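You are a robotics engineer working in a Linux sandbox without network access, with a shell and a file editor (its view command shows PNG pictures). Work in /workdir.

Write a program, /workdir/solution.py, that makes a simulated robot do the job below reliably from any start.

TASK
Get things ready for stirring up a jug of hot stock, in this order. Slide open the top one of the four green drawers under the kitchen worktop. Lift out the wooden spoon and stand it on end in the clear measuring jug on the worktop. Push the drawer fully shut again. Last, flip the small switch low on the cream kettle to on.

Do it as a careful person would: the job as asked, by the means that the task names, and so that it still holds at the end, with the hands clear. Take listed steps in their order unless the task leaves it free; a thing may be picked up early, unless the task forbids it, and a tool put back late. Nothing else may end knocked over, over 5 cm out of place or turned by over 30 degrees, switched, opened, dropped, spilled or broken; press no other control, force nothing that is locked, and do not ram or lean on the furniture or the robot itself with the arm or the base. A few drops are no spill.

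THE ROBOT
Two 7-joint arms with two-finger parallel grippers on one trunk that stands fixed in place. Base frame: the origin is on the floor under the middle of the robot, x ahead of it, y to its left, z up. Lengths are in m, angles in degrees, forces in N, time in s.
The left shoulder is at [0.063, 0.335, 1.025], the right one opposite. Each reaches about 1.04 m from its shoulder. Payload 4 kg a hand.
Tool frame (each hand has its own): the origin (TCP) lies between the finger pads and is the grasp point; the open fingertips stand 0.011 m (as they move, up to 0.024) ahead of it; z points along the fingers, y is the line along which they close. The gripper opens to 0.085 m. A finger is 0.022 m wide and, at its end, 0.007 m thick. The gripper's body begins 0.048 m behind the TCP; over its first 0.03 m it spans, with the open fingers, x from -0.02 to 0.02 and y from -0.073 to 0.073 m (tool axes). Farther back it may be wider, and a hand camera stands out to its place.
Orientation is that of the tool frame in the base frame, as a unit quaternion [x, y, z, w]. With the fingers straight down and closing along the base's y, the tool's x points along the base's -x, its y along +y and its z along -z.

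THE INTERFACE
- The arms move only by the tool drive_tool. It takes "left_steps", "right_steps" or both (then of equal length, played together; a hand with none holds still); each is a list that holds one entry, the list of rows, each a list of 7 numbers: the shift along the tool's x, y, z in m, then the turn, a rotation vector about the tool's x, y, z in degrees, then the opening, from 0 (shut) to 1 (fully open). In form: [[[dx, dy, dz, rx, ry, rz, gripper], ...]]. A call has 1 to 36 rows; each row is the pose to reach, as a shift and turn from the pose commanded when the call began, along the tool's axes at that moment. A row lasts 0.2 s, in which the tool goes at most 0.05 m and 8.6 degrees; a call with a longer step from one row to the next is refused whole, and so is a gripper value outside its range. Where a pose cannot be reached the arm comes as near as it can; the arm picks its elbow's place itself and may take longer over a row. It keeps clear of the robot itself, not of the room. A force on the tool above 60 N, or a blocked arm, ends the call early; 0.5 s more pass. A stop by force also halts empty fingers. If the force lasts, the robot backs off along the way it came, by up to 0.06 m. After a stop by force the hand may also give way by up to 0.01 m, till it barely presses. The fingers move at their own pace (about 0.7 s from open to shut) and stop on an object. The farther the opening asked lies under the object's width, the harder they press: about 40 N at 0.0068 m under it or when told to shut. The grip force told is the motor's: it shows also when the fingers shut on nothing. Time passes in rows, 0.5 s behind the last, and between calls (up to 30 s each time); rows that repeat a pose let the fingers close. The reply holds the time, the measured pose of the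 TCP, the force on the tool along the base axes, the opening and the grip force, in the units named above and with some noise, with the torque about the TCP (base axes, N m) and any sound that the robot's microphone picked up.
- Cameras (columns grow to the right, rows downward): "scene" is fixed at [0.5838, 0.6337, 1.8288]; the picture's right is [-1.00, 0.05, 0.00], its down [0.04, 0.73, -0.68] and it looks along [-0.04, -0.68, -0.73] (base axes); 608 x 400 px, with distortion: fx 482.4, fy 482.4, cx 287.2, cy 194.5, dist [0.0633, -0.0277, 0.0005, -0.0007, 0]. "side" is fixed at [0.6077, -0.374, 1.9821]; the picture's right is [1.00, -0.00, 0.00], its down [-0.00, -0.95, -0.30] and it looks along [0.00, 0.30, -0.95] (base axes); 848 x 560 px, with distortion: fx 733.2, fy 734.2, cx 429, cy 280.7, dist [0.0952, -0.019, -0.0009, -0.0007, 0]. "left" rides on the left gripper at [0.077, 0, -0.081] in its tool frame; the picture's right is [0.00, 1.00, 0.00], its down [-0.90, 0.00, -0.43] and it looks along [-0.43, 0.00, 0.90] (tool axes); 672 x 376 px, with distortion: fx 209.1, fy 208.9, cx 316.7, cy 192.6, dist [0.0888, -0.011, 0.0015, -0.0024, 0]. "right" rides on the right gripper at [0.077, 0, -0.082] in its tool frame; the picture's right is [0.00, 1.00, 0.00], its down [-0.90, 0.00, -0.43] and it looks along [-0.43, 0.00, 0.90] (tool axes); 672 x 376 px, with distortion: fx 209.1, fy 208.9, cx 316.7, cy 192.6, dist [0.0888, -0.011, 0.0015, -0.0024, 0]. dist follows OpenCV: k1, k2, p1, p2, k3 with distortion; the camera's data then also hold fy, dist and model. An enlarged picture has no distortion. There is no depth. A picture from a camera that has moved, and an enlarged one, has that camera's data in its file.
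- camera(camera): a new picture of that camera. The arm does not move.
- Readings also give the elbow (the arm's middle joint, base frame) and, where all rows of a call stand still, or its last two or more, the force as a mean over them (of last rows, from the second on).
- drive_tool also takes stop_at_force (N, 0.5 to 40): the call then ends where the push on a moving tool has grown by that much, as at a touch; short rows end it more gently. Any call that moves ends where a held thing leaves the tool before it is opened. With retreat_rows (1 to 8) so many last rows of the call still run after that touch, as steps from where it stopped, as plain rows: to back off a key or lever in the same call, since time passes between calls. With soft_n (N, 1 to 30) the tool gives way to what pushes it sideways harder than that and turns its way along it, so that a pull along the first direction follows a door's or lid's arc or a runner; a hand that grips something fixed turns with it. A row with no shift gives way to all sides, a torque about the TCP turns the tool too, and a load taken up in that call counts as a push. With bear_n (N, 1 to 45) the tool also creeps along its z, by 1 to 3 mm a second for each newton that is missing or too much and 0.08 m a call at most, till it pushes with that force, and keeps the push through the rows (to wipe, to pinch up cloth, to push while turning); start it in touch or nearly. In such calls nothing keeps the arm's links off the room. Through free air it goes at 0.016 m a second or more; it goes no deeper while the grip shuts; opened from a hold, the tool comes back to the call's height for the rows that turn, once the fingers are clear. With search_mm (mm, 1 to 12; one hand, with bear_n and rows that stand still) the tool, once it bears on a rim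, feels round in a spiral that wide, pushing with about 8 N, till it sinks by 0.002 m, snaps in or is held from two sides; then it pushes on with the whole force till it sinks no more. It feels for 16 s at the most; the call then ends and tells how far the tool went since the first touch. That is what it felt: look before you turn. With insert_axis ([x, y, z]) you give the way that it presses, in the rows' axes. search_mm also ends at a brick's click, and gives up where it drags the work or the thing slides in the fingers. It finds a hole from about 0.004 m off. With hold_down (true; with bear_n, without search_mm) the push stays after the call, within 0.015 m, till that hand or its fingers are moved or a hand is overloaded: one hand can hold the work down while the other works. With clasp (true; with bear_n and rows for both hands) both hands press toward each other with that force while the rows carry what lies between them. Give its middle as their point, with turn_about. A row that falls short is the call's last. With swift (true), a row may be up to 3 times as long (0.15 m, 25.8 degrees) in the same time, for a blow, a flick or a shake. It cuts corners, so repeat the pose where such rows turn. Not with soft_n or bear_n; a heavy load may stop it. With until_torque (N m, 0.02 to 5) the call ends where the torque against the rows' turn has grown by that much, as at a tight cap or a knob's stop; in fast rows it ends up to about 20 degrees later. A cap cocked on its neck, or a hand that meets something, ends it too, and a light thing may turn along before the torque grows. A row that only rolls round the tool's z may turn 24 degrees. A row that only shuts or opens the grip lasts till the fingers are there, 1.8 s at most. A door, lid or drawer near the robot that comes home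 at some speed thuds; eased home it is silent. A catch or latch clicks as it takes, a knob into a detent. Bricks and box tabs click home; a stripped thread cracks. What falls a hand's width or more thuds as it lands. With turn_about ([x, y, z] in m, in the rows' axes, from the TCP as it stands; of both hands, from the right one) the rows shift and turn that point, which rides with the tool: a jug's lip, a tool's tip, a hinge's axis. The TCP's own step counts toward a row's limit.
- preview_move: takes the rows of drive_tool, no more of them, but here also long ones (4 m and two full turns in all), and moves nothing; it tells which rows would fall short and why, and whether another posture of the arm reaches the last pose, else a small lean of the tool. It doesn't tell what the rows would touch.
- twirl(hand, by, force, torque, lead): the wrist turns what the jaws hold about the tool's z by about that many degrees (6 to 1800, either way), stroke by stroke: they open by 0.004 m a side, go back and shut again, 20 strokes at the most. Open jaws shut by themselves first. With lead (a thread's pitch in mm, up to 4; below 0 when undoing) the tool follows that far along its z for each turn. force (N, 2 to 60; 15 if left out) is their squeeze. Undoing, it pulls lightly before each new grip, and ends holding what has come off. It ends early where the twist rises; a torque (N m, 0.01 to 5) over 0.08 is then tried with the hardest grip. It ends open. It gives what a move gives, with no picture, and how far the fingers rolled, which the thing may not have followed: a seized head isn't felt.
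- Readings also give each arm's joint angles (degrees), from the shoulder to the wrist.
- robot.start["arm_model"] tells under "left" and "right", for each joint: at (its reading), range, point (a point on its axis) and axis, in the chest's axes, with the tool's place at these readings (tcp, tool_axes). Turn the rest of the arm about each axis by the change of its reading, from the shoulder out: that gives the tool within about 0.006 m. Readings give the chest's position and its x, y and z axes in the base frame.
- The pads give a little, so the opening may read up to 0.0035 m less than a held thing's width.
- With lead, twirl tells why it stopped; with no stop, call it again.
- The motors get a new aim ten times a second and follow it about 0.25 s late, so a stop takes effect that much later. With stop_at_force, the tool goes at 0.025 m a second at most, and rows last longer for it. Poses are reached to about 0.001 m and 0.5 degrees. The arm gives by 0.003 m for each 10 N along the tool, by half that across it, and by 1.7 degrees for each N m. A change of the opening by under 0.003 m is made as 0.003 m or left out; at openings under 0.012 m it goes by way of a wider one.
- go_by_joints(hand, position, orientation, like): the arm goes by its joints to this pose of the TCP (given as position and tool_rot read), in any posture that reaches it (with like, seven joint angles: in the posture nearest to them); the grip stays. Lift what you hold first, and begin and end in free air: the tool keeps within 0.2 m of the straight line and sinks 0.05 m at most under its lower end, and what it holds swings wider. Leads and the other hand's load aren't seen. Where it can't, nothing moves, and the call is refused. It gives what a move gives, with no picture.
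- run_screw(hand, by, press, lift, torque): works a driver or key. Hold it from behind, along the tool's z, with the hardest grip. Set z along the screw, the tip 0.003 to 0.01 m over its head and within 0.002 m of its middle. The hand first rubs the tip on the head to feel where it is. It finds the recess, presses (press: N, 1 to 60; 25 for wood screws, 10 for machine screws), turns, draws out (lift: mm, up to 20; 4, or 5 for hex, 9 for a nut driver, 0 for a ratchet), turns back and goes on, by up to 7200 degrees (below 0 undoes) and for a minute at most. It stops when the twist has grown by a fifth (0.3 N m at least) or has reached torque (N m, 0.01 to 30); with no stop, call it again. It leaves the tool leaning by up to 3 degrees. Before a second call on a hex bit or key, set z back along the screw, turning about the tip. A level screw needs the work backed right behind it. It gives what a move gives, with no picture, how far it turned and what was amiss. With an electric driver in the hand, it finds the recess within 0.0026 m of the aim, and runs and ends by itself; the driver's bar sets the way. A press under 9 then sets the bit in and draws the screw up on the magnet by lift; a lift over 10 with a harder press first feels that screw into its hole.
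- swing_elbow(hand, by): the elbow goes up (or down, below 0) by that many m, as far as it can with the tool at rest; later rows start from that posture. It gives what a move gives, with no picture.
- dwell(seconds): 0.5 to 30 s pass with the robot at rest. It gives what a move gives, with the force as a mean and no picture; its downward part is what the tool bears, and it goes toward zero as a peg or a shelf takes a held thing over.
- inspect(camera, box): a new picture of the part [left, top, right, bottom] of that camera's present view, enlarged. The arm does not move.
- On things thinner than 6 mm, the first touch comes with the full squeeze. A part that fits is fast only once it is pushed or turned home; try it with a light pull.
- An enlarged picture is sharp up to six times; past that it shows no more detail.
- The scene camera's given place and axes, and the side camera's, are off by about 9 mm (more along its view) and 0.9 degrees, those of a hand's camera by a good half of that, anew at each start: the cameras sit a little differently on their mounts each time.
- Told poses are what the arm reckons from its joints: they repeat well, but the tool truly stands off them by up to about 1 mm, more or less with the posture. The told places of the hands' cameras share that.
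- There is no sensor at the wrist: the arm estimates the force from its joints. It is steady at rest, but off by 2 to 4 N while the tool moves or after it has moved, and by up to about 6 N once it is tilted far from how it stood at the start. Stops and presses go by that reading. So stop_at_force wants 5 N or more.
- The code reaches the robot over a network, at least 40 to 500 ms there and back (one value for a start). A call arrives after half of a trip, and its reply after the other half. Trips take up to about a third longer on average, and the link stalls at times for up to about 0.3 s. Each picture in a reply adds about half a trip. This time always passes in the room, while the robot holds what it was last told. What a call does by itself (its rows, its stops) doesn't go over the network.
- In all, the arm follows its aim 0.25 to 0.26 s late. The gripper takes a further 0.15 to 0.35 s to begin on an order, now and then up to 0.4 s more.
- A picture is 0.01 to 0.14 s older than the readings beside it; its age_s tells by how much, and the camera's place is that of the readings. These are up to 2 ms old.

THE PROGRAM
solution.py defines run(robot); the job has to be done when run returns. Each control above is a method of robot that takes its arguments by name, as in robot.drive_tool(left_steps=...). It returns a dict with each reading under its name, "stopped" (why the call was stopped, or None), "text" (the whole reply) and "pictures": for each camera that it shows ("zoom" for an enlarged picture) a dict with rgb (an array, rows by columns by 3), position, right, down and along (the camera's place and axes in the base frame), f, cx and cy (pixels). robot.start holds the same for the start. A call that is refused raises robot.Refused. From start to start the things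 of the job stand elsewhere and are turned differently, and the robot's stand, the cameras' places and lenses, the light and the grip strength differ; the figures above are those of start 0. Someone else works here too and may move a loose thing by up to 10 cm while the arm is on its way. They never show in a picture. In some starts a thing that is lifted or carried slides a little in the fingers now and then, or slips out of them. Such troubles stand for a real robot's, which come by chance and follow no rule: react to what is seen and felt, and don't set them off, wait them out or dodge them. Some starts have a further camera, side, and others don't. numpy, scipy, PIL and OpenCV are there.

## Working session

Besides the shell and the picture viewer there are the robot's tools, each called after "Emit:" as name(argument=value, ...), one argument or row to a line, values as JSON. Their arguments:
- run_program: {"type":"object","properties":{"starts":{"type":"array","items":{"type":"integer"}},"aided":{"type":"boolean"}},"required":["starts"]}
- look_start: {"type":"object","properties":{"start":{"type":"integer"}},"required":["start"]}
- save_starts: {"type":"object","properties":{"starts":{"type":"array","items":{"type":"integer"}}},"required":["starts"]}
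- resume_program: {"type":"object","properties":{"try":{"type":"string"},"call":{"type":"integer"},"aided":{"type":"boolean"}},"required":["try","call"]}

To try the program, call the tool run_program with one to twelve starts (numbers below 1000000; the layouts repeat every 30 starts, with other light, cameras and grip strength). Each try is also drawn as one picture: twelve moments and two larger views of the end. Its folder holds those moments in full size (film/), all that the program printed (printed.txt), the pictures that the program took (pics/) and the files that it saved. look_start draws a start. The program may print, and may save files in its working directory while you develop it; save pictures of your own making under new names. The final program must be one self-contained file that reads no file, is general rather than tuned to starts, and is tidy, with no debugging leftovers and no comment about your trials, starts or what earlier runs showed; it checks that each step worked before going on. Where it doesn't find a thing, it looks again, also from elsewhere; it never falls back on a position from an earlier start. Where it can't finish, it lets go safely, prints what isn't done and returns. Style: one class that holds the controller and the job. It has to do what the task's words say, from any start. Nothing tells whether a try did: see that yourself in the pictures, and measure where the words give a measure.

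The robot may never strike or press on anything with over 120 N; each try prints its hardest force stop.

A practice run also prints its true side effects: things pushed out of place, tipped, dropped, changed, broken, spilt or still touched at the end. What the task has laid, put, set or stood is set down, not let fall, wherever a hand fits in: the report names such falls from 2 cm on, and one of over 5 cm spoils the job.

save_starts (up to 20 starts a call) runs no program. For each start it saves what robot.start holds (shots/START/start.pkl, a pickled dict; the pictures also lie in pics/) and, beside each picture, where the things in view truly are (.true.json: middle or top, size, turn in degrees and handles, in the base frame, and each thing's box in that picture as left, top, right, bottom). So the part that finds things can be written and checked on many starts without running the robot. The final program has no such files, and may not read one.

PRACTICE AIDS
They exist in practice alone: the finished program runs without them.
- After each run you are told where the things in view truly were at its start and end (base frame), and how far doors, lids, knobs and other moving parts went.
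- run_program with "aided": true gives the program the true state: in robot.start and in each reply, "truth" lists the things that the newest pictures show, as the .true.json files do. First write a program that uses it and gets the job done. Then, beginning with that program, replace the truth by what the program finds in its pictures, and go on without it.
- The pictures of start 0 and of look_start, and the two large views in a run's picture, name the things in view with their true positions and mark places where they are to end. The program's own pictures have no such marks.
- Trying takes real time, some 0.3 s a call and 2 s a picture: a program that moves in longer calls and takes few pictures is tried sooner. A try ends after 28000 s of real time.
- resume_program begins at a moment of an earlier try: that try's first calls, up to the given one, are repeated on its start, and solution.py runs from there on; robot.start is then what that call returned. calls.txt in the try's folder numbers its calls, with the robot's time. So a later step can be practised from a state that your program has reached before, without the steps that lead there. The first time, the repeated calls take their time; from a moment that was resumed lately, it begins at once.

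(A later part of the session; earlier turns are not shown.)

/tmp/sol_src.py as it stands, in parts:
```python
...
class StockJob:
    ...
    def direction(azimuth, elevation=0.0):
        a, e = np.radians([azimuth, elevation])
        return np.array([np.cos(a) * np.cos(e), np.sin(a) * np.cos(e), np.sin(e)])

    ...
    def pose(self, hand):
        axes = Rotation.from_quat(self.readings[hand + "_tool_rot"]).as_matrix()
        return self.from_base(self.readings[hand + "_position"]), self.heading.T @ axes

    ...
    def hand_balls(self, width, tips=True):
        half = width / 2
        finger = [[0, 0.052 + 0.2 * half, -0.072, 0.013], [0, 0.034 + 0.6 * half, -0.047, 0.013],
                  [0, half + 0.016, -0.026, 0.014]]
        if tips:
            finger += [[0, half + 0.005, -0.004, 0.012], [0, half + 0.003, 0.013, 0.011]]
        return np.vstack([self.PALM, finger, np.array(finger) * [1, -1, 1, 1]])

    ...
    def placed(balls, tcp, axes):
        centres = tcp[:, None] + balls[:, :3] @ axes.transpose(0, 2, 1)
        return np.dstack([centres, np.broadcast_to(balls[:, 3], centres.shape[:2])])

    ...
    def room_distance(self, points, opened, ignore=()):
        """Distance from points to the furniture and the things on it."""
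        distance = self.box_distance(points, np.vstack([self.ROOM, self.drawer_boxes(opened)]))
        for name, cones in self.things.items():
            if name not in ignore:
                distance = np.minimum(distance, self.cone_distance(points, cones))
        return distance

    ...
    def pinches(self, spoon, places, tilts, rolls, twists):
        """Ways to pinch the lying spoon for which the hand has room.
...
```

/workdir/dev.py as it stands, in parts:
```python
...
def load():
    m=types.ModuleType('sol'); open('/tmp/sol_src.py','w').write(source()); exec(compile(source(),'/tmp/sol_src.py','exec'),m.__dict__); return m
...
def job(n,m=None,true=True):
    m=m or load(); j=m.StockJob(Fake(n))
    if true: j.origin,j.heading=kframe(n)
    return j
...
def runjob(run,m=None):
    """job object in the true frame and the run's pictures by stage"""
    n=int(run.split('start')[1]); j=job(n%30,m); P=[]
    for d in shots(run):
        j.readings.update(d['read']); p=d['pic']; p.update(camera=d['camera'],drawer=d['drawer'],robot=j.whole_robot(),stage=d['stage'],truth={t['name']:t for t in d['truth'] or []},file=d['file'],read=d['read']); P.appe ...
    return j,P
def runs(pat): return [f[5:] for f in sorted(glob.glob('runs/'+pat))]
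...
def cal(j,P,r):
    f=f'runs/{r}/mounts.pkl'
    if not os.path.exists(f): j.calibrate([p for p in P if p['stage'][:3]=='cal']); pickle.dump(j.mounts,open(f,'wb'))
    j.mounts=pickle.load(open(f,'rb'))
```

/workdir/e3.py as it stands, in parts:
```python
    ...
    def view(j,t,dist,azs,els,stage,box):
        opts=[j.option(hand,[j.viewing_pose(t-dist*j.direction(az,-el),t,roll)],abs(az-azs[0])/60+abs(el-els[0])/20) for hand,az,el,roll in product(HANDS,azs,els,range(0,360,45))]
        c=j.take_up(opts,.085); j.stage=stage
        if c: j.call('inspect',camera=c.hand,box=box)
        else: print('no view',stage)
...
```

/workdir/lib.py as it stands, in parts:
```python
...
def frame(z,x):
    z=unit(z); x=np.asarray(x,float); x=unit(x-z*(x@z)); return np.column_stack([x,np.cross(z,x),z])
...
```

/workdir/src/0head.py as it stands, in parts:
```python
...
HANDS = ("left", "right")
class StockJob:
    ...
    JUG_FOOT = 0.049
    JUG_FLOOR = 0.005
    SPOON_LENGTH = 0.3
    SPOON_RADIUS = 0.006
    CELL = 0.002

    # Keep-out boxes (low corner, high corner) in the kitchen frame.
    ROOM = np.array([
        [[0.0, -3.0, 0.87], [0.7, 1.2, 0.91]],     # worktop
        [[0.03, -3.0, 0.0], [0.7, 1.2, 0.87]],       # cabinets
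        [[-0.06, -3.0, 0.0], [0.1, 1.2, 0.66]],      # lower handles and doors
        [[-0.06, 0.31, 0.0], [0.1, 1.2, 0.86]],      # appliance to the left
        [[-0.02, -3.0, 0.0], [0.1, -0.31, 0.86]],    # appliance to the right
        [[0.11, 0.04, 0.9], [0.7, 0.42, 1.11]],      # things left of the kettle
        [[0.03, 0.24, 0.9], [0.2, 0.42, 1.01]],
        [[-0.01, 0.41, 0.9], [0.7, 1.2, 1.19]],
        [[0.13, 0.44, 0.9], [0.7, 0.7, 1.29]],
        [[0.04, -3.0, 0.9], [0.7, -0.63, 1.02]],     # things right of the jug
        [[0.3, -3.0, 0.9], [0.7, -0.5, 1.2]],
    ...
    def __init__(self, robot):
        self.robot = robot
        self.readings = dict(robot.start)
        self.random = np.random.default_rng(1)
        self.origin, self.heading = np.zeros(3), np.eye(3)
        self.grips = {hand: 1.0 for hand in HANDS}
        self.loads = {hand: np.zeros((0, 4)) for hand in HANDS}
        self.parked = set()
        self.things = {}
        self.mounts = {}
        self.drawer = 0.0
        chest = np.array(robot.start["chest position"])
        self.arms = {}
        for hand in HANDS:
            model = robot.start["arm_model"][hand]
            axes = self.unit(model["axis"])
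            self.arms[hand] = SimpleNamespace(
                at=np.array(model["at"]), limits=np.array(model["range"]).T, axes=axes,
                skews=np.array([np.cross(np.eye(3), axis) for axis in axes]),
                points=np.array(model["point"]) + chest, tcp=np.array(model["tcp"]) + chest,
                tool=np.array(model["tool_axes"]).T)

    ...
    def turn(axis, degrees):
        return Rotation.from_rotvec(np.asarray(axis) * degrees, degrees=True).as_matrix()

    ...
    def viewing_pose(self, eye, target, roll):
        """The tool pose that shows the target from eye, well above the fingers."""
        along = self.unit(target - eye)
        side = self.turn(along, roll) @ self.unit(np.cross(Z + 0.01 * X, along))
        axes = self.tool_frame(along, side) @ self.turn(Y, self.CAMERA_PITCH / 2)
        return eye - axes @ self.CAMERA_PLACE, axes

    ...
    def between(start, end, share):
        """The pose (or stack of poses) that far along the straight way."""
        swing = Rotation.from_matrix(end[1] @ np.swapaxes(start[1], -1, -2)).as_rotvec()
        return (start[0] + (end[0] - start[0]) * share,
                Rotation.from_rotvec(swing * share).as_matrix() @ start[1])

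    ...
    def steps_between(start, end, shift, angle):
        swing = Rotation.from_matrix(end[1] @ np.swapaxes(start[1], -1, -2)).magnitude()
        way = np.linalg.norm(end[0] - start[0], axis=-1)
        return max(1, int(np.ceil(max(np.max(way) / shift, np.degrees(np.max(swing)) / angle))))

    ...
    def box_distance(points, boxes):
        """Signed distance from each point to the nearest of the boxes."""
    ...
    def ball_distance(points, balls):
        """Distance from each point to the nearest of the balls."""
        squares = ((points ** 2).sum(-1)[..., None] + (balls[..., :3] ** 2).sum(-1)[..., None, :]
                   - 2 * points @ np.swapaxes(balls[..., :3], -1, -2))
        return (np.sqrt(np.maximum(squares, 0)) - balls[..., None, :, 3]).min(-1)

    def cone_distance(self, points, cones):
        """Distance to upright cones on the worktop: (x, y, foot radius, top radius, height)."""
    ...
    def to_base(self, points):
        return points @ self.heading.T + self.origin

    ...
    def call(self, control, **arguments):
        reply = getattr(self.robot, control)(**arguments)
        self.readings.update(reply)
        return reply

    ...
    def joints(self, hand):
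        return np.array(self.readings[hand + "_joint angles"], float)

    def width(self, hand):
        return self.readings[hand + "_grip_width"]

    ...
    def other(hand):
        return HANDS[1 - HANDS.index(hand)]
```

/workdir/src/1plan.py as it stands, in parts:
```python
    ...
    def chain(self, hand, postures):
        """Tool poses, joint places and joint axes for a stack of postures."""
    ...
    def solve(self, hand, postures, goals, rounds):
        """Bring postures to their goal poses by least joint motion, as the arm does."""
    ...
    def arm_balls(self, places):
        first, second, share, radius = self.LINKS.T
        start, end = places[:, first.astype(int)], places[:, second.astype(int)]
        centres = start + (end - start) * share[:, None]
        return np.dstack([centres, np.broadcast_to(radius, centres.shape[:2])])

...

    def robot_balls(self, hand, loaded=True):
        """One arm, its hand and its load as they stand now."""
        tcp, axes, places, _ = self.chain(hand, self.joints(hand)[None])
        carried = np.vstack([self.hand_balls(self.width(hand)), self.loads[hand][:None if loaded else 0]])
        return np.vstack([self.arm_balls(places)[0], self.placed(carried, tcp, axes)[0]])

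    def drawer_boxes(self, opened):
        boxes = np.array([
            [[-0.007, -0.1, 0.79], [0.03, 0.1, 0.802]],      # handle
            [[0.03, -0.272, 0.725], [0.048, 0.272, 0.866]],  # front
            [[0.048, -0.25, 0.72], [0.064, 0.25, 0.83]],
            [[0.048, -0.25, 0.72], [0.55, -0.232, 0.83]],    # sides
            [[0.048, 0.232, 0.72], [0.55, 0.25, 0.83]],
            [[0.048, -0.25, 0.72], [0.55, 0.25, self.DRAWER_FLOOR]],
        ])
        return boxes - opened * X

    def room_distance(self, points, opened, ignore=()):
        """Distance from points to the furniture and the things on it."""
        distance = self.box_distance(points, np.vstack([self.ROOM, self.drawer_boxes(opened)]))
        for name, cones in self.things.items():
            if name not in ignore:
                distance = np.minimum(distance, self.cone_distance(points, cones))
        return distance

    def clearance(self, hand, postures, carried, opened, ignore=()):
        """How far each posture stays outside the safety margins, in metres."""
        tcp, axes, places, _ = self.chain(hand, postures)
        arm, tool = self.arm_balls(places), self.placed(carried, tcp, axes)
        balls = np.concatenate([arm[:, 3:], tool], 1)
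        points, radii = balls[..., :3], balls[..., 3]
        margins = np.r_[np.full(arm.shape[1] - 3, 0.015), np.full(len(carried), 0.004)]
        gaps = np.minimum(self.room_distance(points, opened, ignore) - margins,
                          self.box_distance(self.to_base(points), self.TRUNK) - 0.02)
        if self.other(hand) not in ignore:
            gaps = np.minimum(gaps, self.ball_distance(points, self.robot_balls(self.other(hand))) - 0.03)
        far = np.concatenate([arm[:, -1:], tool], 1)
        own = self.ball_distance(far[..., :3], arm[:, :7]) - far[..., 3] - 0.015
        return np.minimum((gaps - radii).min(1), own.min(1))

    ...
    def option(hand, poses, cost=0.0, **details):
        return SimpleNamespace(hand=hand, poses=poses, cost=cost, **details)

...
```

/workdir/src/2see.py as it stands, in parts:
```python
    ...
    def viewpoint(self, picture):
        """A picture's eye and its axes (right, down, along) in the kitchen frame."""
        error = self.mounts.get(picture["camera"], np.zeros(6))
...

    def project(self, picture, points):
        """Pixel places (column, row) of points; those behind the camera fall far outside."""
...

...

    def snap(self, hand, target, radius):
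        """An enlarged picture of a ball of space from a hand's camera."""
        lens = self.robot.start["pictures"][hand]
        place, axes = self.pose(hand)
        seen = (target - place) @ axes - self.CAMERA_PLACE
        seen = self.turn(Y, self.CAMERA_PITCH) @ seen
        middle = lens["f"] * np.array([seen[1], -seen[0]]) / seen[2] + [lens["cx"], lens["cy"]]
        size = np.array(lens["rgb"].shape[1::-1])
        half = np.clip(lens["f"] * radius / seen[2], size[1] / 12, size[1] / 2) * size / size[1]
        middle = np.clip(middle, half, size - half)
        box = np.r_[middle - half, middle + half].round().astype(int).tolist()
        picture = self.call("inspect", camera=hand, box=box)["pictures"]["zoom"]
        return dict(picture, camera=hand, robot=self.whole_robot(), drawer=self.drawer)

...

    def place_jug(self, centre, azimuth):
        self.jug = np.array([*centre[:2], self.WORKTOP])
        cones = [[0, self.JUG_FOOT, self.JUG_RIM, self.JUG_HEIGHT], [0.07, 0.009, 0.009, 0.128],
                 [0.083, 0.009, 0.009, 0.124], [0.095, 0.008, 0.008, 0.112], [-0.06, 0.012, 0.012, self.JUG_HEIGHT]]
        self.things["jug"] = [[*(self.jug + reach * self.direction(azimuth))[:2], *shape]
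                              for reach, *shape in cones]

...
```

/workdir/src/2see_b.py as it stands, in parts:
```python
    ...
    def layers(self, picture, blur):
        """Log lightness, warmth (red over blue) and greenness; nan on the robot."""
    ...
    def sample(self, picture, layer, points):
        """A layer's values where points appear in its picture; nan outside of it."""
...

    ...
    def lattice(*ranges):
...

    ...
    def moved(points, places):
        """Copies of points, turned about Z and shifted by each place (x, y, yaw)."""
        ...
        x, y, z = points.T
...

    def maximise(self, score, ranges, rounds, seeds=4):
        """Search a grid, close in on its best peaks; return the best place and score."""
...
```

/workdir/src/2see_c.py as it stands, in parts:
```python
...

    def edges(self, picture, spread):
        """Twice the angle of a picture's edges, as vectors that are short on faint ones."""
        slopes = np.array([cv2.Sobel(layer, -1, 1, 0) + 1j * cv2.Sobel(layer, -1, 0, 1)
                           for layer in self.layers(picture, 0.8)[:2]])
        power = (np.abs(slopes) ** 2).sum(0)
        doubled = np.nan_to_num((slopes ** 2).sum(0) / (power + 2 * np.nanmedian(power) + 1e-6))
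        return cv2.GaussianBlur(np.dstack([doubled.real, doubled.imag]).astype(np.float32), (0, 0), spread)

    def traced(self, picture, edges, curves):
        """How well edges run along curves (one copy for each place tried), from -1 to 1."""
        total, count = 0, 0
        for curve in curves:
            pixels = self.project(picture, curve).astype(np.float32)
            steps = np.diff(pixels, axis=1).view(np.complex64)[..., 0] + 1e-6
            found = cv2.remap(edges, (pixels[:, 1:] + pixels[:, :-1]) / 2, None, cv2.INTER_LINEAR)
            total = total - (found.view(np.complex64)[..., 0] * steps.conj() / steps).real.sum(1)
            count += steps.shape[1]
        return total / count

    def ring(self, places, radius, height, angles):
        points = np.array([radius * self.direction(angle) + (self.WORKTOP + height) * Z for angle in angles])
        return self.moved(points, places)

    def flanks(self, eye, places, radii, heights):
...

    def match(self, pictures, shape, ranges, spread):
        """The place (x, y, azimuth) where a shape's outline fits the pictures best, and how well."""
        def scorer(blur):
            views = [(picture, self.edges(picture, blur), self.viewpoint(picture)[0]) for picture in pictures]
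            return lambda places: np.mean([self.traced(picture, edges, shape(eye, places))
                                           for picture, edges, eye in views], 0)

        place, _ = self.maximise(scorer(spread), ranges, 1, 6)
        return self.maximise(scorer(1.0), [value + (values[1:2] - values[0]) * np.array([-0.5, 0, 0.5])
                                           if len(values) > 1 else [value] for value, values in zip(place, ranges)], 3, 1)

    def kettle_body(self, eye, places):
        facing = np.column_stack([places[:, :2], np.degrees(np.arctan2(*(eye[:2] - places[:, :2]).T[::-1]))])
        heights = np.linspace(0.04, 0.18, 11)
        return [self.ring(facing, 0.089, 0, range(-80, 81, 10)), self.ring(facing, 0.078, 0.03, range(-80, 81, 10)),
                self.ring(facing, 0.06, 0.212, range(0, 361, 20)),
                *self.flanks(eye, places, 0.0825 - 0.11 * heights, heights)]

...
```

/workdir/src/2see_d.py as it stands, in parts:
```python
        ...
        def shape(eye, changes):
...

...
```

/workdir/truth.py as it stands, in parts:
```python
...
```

View /workdir/v/a.png

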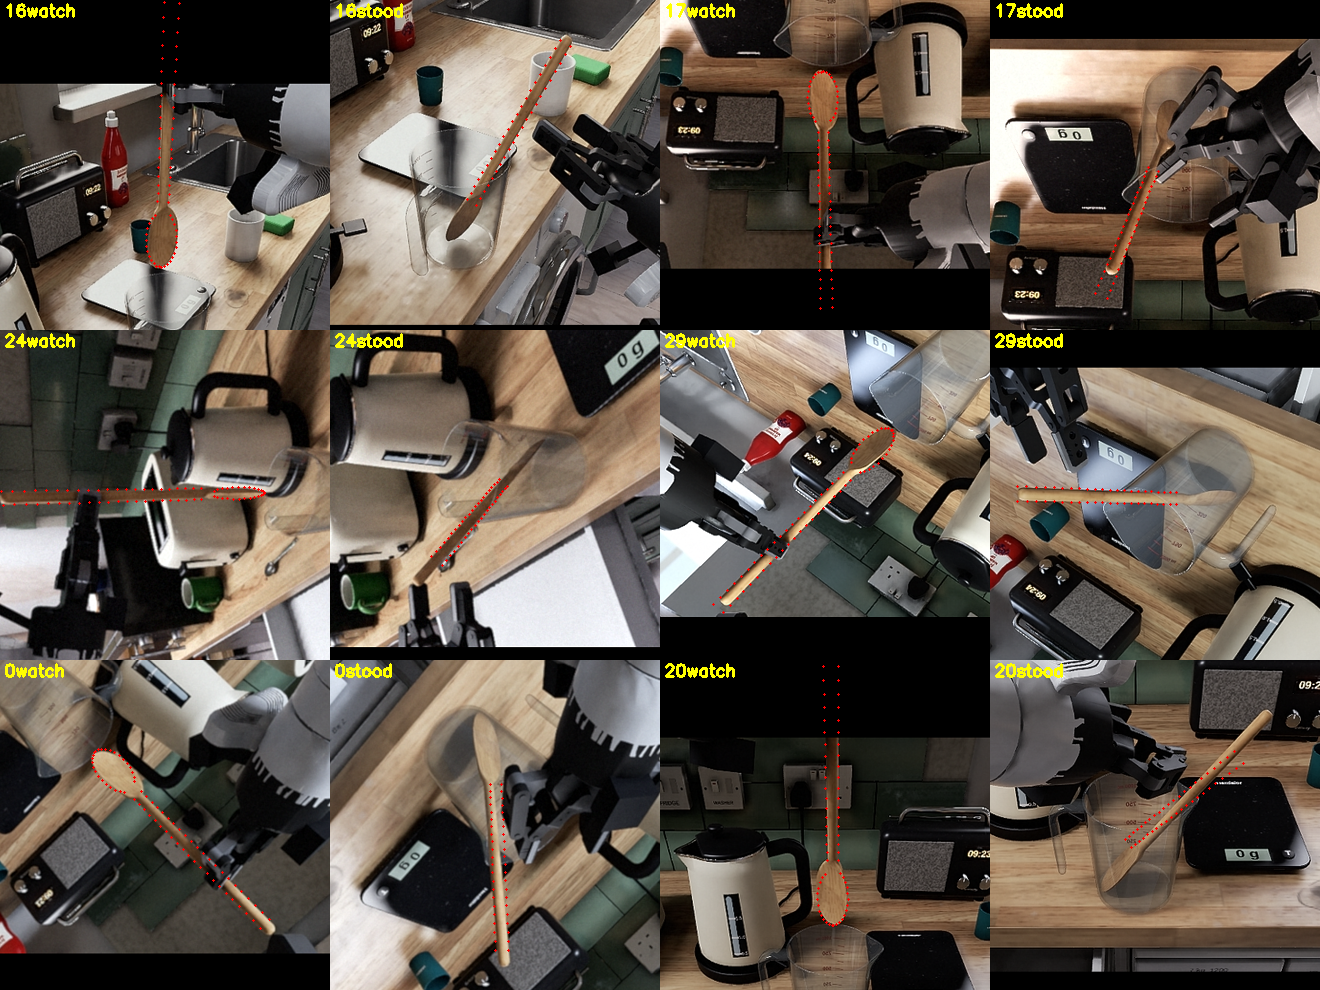

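```bash
cd /workdir; cat t2.py; cat > t23.py <<'EOF'
from dev import *
m=load(); X,Y,Z=np.eye(3); j=job(5,m)
for d in (.263,.27):
    j.drawer=d; a=j.direction(-39); e=np.array([.388-d,.091,.766])-.15*a
    for roll in (0,8,-8,14,-14):
      for place in (.01,.016,.022):
        F=j.pinches((e,a),(place,),np.arange(30,50,2),(roll,),np.arange(0,66,5))
        def gap(p):
            b=j.placed(j.hand_balls(p.width,False),p.pose[0][None],p.pose[1][None])[0]; g=j.room_distance(b[:,:3],d)-b[:,3]; return g.min(),g.argmin()
        F.sort(key=lambda p:-gap(p)[0])
        if F: print(d,roll,place,len(F),[(round(float(gap(p)[0])*1000,1),int(gap(p)[1]),int(p.tilt),round(np.degrees(np.arctan2(*p.spoon[1][1::-1])))+39) for p in F[:4]])
EOF
python t23.py
```

```text
from dev import *
m=load(); X,Y,Z=np.eye(3)
SP={5:(.388,.091,-39,.27),29:(.41,.038,-19,.27),2:(.337,-.095,-59,.2795),9:(.308,.107,176,.26),18:(.335,.017,-177,.27),20:(.25,.034,12,.27),27:(.379,.017,12,.2795)}
for s,(x,y,yaw,d) in SP.items():
    j=job(s,m); j.drawer=d=j.drawer_room(); j.place_jug([.067,-.29],90); j.place_kettle([.252,-.128],-130)
    a=j.direction(yaw); sp=np.array([x-d,y,.766])-.15*a,a
    print(s,end=' ')
    for it in range(7):
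        r=j.rank(j.lifting_options(sp),.04,touching=1,ignore=m.HANDS)
        if r: print('LIFT',r[0].hand[0]); break
        r=j.rank(j.dragging_options(sp),.04,touching=1,ignore=m.HANDS)
        if not r: print('FAIL'); break
        c=r[0]; e,l=j.seen_from(c.poses[1],c.pinch.spoon); P,A=c.poses[-2]; sp=(P+A@e)*[1,1,0]+.766*Z,A@l
        print(len(r),c.hand[0],c.pinch.place,c.pinch.tilt,'->',sp[0][:2].round(2),round(np.degrees(np.arctan2(sp[1][1],sp[1][0]))),end=' | ')
0.263 8 0.01 3 [(4.5, 13, 42, 45), (4.4, 13, 44, 45), (4.3, 13, 46, 45)]
0.263 8 0.016 5 [(7.8, 8, 46, 45), (6.8, 12, 48, 45), (4.7, 13, 44, 40), (4.2, 12, 46, 40)]
0.263 8 0.022 3 [(6.7, 8, 48, 45), (5.3, 12, 48, 40), (4.8, 8, 46, 40)]
0.263 14 0.01 9 [(10.3, 13, 46, 45), (10.0, 13, 48, 45), (7.6, 8, 44, 45), (7.1, 13, 44, 40)]
0.263 14 0.016 12 [(10.2, 8, 48, 45), (10.1, 13, 48, 40), (9.3, 8, 46, 40), (7.7, 13, 44, 35)]
0.263 14 0.022 9 [(10.4, 13, 48, 35), (8.2, 8, 48, 40), (7.8, 13, 46, 30), (7.2, 10, 48, 30)]
0.27 8 0.01 5 [(4.6, 8, 38, 45), (4.6, 13, 40, 45), (4.5, 13, 42, 45), (4.4, 13, 44, 45)]
0.27 8 0.016 8 [(8.2, 13, 44, 45), (8.1, 13, 46, 45), (7.5, 8, 42, 45), (6.8, 12, 48, 45)]
0.27 8 0.022 9 [(10.2, 8, 46, 45), (9.7, 7, 48, 45), (8.2, 8, 44, 40), (6.9, 12, 46, 40)]
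0.27 14 0.01 16 [(10.9, 8, 42, 45), (10.6, 13, 44, 45), (10.3, 13, 46, 45), (10.0, 13, 48, 45)]
0.27 14 0.016 21 [(13.6, 8, 46, 45), (10.9, 13, 44, 40), (10.5, 13, 46, 40), (10.4, 7, 48, 45)]
0.27 14 0.022 20 [(11.6, 8, 46, 40), (10.9, 13, 46, 35), (10.4, 7, 48, 40), (10.4, 7, 48, 45)]
```

```bash
cd /workdir && cp -r src src_bak1 && python - <<'EOF'
import re
def sub(f,old,new,count=1):
    s=open(f).read(); assert old in s,(f,old[:60]); open(f,'w').write(s.replace(old,new,count))
def cut(f,a,b,new):
    s=open(f).read(); i=s.index(a); k=s.index(b,i) if b else len(s); open(f,'w').write(s[:i]+new+s[k:])
H,PL,S,B,C,D,J=['src/'+n for n in('0head.py','1plan.py','2see.py','2see_b.py','2see_c.py','2see_d.py','3job.py')]
sub(H,'''        self.mounts = {}
        self.drawer = 0.0
''','''        self.reserved = np.zeros((0, 4))
        self.doubt = 0.0
        self.mounts = {}
        self.drawer = 0.0
        self.jug = self.kettle = self.switch_azimuth = None
        self.held = self.lift = None
        self.missed = []
''')
sub(H,'''        [[0.03, -3.0, 0.0], [0.7, 1.2, 0.87]],       # cabinets
''','''        [[0.03, -3.0, 0.0], [0.7, 1.2, 0.922]],      # cabinets and flat things on top
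''')
sub(H,"[[0.0, -3.0, 0.87], [0.7, 1.2, 0.91]],     # worktop","[[0.0, -3.0, 0.87], [0.7, 1.2, 0.91]],       # worktop")
cut(PL,"    def robot_balls","    def drawer_boxes",'''    def robot_balls(self, hand, loaded=True, posture=None):
        """One arm, its hand and its load, as they stand now unless a posture is given."""
        tcp, axes, places, _ = self.chain(hand, self.joints(hand)[None] if posture is None else posture)
        carried = np.vstack([self.hand_balls(self.width(hand)), self.loads[hand][:None if loaded else 0]])
        return np.vstack([self.arm_balls(places)[0], self.placed(carried, tcp, axes)[0]])

    def swept_balls(self, hand, poses):
        """The room that an arm will need to go through poses."""
        posture, balls = self.joints(hand)[None], []
        for start, end in zip(poses, poses[1:]):
            steps = self.steps_between(start, end, 0.07, 20)
            for share in np.arange(1, steps + 1) / steps:
                place, axes = self.between(start, end, share)
                posture, _ = self.solve(hand, posture, (place[None], axes[None]), 5)
                balls.append(self.robot_balls(hand, False, posture))
        return np.vstack(balls)

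''')
sub(PL,'''                distance = np.minimum(distance, self.cone_distance(points, cones))
        return distance
''','''                distance = np.minimum(distance, self.cone_distance(points, cones))
        return distance - self.doubt
''')
sub(PL,'''            gaps = np.minimum(gaps, self.ball_distance(points, self.robot_balls(self.other(hand))) - 0.03)
''','''            other = np.vstack([self.robot_balls(self.other(hand)), self.reserved])
            gaps = np.minimum(gaps, self.ball_distance(points, other) - 0.03)
''')
cut(S,"    def snap","    def place_jug",'''    def photograph(self, camera, box=None):
        """A picture free of distortion, with the room that the robot takes up in it."""
        box = box or [0, 0, *self.robot.start["pictures"][camera]["rgb"].shape[1::-1]]
        picture = self.call("inspect", camera=camera, box=box)["pictures"]["zoom"]
        return dict(picture, camera=camera, robot=self.whole_robot())

    def whole_robot(self):
        """Both arms and hands as balls in the base frame."""
        balls = np.vstack([self.robot_balls(hand, loaded=False) for hand in HANDS])
        return np.column_stack([self.to_base(balls[:, :3]), balls[:, 3]])

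    def snap(self, hand, target, radius):
        """An enlarged picture of a ball of space from a hand's camera."""
        lens = self.robot.start["pictures"][hand]
        place, axes = self.pose(hand)
        seen = self.turn(Y, self.CAMERA_PITCH) @ ((target - place) @ axes - self.CAMERA_PLACE)
        scale, size = lens["f"] / max(seen[2], 0.01), np.array(lens["rgb"].shape[1::-1])
        half = np.clip(scale * radius, size[1] / 12, size[1] / 2) * size / size[1]
        middle = np.clip(scale * np.array([seen[1], -seen[0]]) + [lens["cx"], lens["cy"]], half, size - half)
        return self.photograph(hand, np.r_[middle - half, middle + half].round().astype(int).tolist())

    def look(self, target, radius, distances, azimuths, elevations, hands=HANDS, ignore=(),
             rolls=range(0, 360, 45)):
        """Take a free hand's camera to a clear view of the target, and snap it.

        The first of the distances, azimuths and elevations are the best liked.
        """
        hands = [hand for hand in hands if not len(self.loads[hand])]
        busy = np.vstack([self.robot_balls(self.other(hands[0]), loaded=False), self.reserved])
        options = []
        for distance, azimuth, elevation in product(distances, azimuths, elevations):
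            eye = target - distance * self.direction(azimuth, -elevation)
            sight = np.linspace(eye, target, 20)[:-4]
            blocked = (self.room_distance(sight, self.drawer, ignore).min() < 0.01
                       or self.box_distance(self.to_base(sight), self.TRUNK).min() < 0.02
                       or len(hands) == 1 and self.ball_distance(sight, busy).min() < 0.03)
            if not blocked:
                cost = (abs(distance / distances[0] - 1) * 4 + abs(azimuth - azimuths[0]) / 45
                        + abs(elevation - elevations[0]) / 15)
                options += [self.option(hand, [self.viewing_pose(eye, target, roll)], cost)
                            for hand, roll in product(hands, rolls)]
        choice = (self.take_up if len(hands) > 1 else self.travel_to_best)(options, self.FULL_OPENING)
        return choice and self.snap(choice.hand, target, radius)

''')
cut(S,"\n    def place_jug",None,"")
cut(C,"    def edges","    def ring",'''    def edges(self, picture, spread):
        """Twice the angle of a picture's edges, as vectors that are short on faint ones."""
        slopes = np.array([cv2.Sobel(layer, -1, 1, 0) + 1j * cv2.Sobel(layer, -1, 0, 1)
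                           for layer in self.layers(picture, 0.8)[:2]])
        clear = np.isfinite(slopes).all(0)
        slopes[:, ~clear] = 0
        power = (np.abs(slopes) ** 2).sum(0)
        doubled = (slopes ** 2).sum(0) / (power + 2 * np.median(power[clear | ~clear.any()]) + 1e-6)
        return cv2.GaussianBlur(np.dstack([doubled.real, doubled.imag, clear]).astype(np.float32), (0, 0), spread)

    def traced(self, picture, edges, curves):
        """How well edges run along the visible part of curves (a copy for each place), from -1 to 1."""
        agreement, visible, count = 0, 0, 0
        for curve in curves:
            pixels = self.project(picture, curve).astype(np.float32)
            steps = np.diff(pixels, axis=1).view(np.complex64)[..., 0] + 1e-6
            found = cv2.remap(edges, (pixels[:, 1:] + pixels[:, :-1]) / 2, None, cv2.INTER_LINEAR)
            agreement -= ((found[..., 0] + 1j * found[..., 1]) * steps.conj() / steps).real.sum(1)
            visible += found[..., 2].sum(1)
            count += steps.shape[1]
        return agreement / np.maximum(visible, 0.6 * count)

''')
cut(C,"    def match","\n    def kettle_body","")
s=open(C).read().replace("\n\n\n    def kettle_body","\n\n    def kettle_body"); open(C,'w').write(s)
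sub(C,"    def ring(",'''    def match(self, pictures, shape, ranges, spread):
        """The place among the ranges where a shape's outline fits the pictures best, and how well."""
        def scorer(blur):
            views = [(picture, self.edges(picture, blur), self.viewpoint(picture)[0]) for picture in pictures]
            return lambda places: np.mean([self.traced(picture, edges, shape(eye, places))
                                           for picture, edges, eye in views], 0)

        place, _ = self.maximise(scorer(spread), ranges, 1, 6)
        close = [value + (values[1] - values[0]) * np.array([-0.5, 0, 0.5]) if len(values) > 1 else [value]
                 for value, values in zip(place, ranges)]
        return self.maximise(scorer(1.0), close, 3, 1)

    def ring(''')
open(C,'a').write('''
    def locate(self, pictures, body, fittings, middle, span):
        """The place (x, y, azimuth) of a round thing within span of middle, if it shows."""
        ranges = [np.arange(centre - reach, centre + reach, 0.006) for centre, reach in zip(middle, span)]
        (x, y, _), fit = self.match(pictures, body, (*ranges, [0]), 2.5)
        if fit < 0.3:
            return None
        return self.match(pictures, fittings, ([x], [y], np.arange(0, 360, 3)), 1.5)[0]

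    def stays(self, pictures, body, place):
        """Whether a round thing shows where it is believed to stand."""
        ranges = [np.arange(-0.012, 0.013, 0.003) + centre for centre in place[:2]]
        found, fit = self.match(pictures, body, (*ranges, [0]), 1.5)
        return fit > 0.24 and np.linalg.norm(found[:2] - place[:2]) < 0.008

    def place_jug(self, place):
        self.jug = np.array([*place[:2], self.WORKTOP])
        cones = [[0, self.JUG_FOOT, self.JUG_RIM, self.JUG_HEIGHT], [0.07, 0.009, 0.009, 0.128],
                 [0.083, 0.009, 0.009, 0.124], [0.093, 0.008, 0.008, 0.112], [-0.06, 0.012, 0.012, self.JUG_HEIGHT]]
        self.things["jug"] = [[*(self.jug + reach * self.direction(place[2]))[:2], *shape]
                              for reach, *shape in cones]

    def place_kettle(self, place):
        self.kettle, self.switch_azimuth = np.array([*place[:2], self.WORKTOP]), place[2]
        cones = [[0, 0, 0.082, 0.06, 0.222], [0, 0, 0.09, 0.09, 0.023], [0, 0, 0.03, 0.03, 0.245],
                 [0.09, 59, 0.016, 0.016, 0.21], [0.123, 59, 0.016, 0.016, 0.205],
                 [0.065, -120, 0.02, 0.02, 0.215]]
        self.things["kettle"] = [[*(self.kettle + reach * self.direction(place[2] + angle))[:2], *shape]
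                                 for reach, angle, *shape in cones]

    def lamp_glow(self, picture):
        """How much bluer than the rest of the switch's paddle its lamp is."""
        paddle = self.lattice(np.arange(0.098, 0.122, 0.001), np.arange(-0.009, 0.0091, 0.001), [0.943])
        paddle = self.moved(paddle, np.array([[*self.kettle[:2], self.switch_azimuth]]))
        light, warmth, _ = (self.sample(picture, layer, paddle) for layer in self.layers(picture, 1.0))
        blue = np.nan_to_num(-warmth * np.exp(light))
        return blue.max() - max(0.0, np.median(blue))
''')
EOF
cat > t24.py <<'EOF'
from dev import *
m=load(); np.set_printoptions(precision=3,suppress=True,linewidth=150)
for r in runs('011_*')[:4]:
    j,P=runjob(r,m); cal(j,P,r); j.place_kettle([.252,-.128,-130]); j.place_jug([.067,-.29,90])
    print(r,[(p['stage'][:8],p['truth'].get('kettle switch',{}).get('now'),round(float(j.lamp_glow(p)))) for p in P if p['stage'] in('switch','switched','watch','call0','calr2')])
    print('   ',[(p['stage'][:5],j.match([p],j.kettle_body,(np.arange(-.012,.013,.003)+.252,np.arange(-.012,.013,.003)-.128,[0]),1.5)[1].round(2).item()) for p in P if p['stage'] in('switch','pressing')][:3])
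    print('   ',[(p['stage'][:5],[j.match([p],j.jug_body,(np.arange(-.012,.013,.003)+.067+dx,np.arange(-.012,.013,.003)-.29+dy,[0]),1.5)[1].round(2).item() for dx,dy in((0,0),(.03,0),(0,.03),(0,-.05),(.05,.05))]) for p in P if p['stage'] in('watch','stood')])
EOF
python t24.py | sed 's/\([0-9]\.[0-9][0-9]\)[0-9]*/\1/g'
```

```text
011_start16 [('call0', 0.0, 2), ('calr2', 0.0, 0), ('watch', 0.0, -1), ('switch', 0.0, 7), ('switched', 14.0, 22)]
    [('switc', 0.76), ('press', 0.14), ('press', 0.20)]
    [('watch', [0.46, 0.27, 0.30, 0.10, 0.07]), ('stood', [0.40, 0.25, 0.30, 0.11, 0.09])]
011_start17 [('call0', 0.0, 2), ('calr2', 0.0, 2), ('watch', 0.0, 0), ('switch', 0.0, 5), ('switched', 14.0, 30)]
    [('switc', 0.52), ('press', 0.15), ('press', 0.15)]
    [('watch', [0.56, 0.31, 0.17, 0.03, 0.07]), ('stood', [0.46, 0.31, 0.20, 0.05, 0.15])]
011_start24 [('call0', 0.0, 4), ('calr2', 0.0, 3), ('watch', 0.0, 1), ('switch', 0.0, 13), ('switched', 14.0, 29)]
    [('switc', 0.69), ('press', 0.31), ('press', 0.28)]
    [('watch', [0.38, 0.17, 0.23, 0.10, 0.10]), ('stood', [0.40, 0.23, 0.25, 0.09, 0.10])]
011_start29 [('call0', 0.0, 1), ('calr2', 0.0, 5), ('watch', 0.0, 2), ('switch', 0.0, 10), ('switched', 14.0, 64)]
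    [('switc', 0.76), ('press', 0.18), ('press', 0.17)]
    [('watch', [0.56, 0.37, 0.14, 0.07, 0.07]), ('stood', [0.58, 0.41, 0.15, 0.01, 0.07])]
```

```bash
cd /workdir && cat > ed.py <<'EOF'
def sub(f,old,new,count=1):
    s=open(f).read(); assert old in s,(f,old[:60]); open(f,'w').write(s.replace(old,new,count))
def cut(f,a,b,new):
    s=open(f).read(); i=s.index(a); k=s.index(b,i) if b else len(s); open(f,'w').write(s[:i]+new+s[k:])
H,PL,S,B,C,D,J=['src/'+n for n in('0head.py','1plan.py','2see.py','2see_b.py','2see_c.py','2see_d.py','3job.py')]
EOF
python - <<'EOF'
from ed import *
cut(C,"    def stays","    def place_jug","")
cut(C,"    def lamp_glow",None,'''    def lamp_glow(self, picture):
        """How much brighter than all around it the lamp on the switch's paddle is."""
        spots = self.lattice(np.arange(0.102, 0.114, 0.001), np.arange(-0.005, 0.0051, 0.001), [0.943])
        spots = self.moved(spots, np.array([[*self.kettle[:2], self.switch_azimuth]]))
        around = np.array([0.0065 * self.direction(angle) for angle in range(0, 360, 20)])
        light = np.exp(self.layers(picture, 1.0)[0])
        glow = self.sample(picture, light, spots) - self.sample(picture, light, spots + around[:, None]).max(0)
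        return np.nan_to_num(glow).max()
''')
EOF
head -5 t24.py > t24b.py; python t24b.py
```

```text
011_start16 [('call0', 0.0, -2), ('calr2', 0.0, -1), ('watch', 0.0, -3), ('switch', 0.0, -3), ('switched', 14.0, 69)]
011_start17 [('call0', 0.0, 1), ('calr2', 0.0, -1), ('watch', 0.0, -2), ('switch', 0.0, 10), ('switched', 14.0, 83)]
011_start24 [('call0', 0.0, -19), ('calr2', 0.0, 0), ('watch', 0.0, -6), ('switch', 0.0, 39), ('switched', 14.0, 108)]
011_start29 [('call0', 0.0, -1), ('calr2', 0.0, -1), ('watch', 0.0, 4), ('switch', 0.0, 34), ('switched', 14.0, 197)]
```

```bash
cd /workdir && python - <<'EOF'
from ed import *
cut(C,"        around = np.array([0.0065",None,'''        ring = np.array([self.direction(angle) for angle in range(0, 360, 8)])[:, None]
        light = np.exp(self.layers(picture, 1.0)[0])
        inner, outer = (self.sample(picture, light, spots + radius * ring) for radius in (0.001, 0.0065))
        return np.nan_to_num(inner.min(0) - outer.max(0)).max()
''')
EOF
python t24b.py
```

```text
011_start16 [('call0', 0.0, -5), ('calr2', 0.0, -2), ('watch', 0.0, -5), ('switch', 0.0, -9), ('switched', 14.0, 66)]
011_start17 [('call0', 0.0, -1), ('calr2', 0.0, -2), ('watch', 0.0, -4), ('switch', 0.0, -18), ('switched', 14.0, 79)]
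011_start24 [('call0', 0.0, -20), ('calr2', 0.0, 0), ('watch', 0.0, -11), ('switch', 0.0, -1), ('switched', 14.0, 102)]
011_start29 [('call0', 0.0, -1), ('calr2', 0.0, -2), ('watch', 0.0, -5), ('switch', 0.0, -13), ('switched', 14.0, 186)]
```

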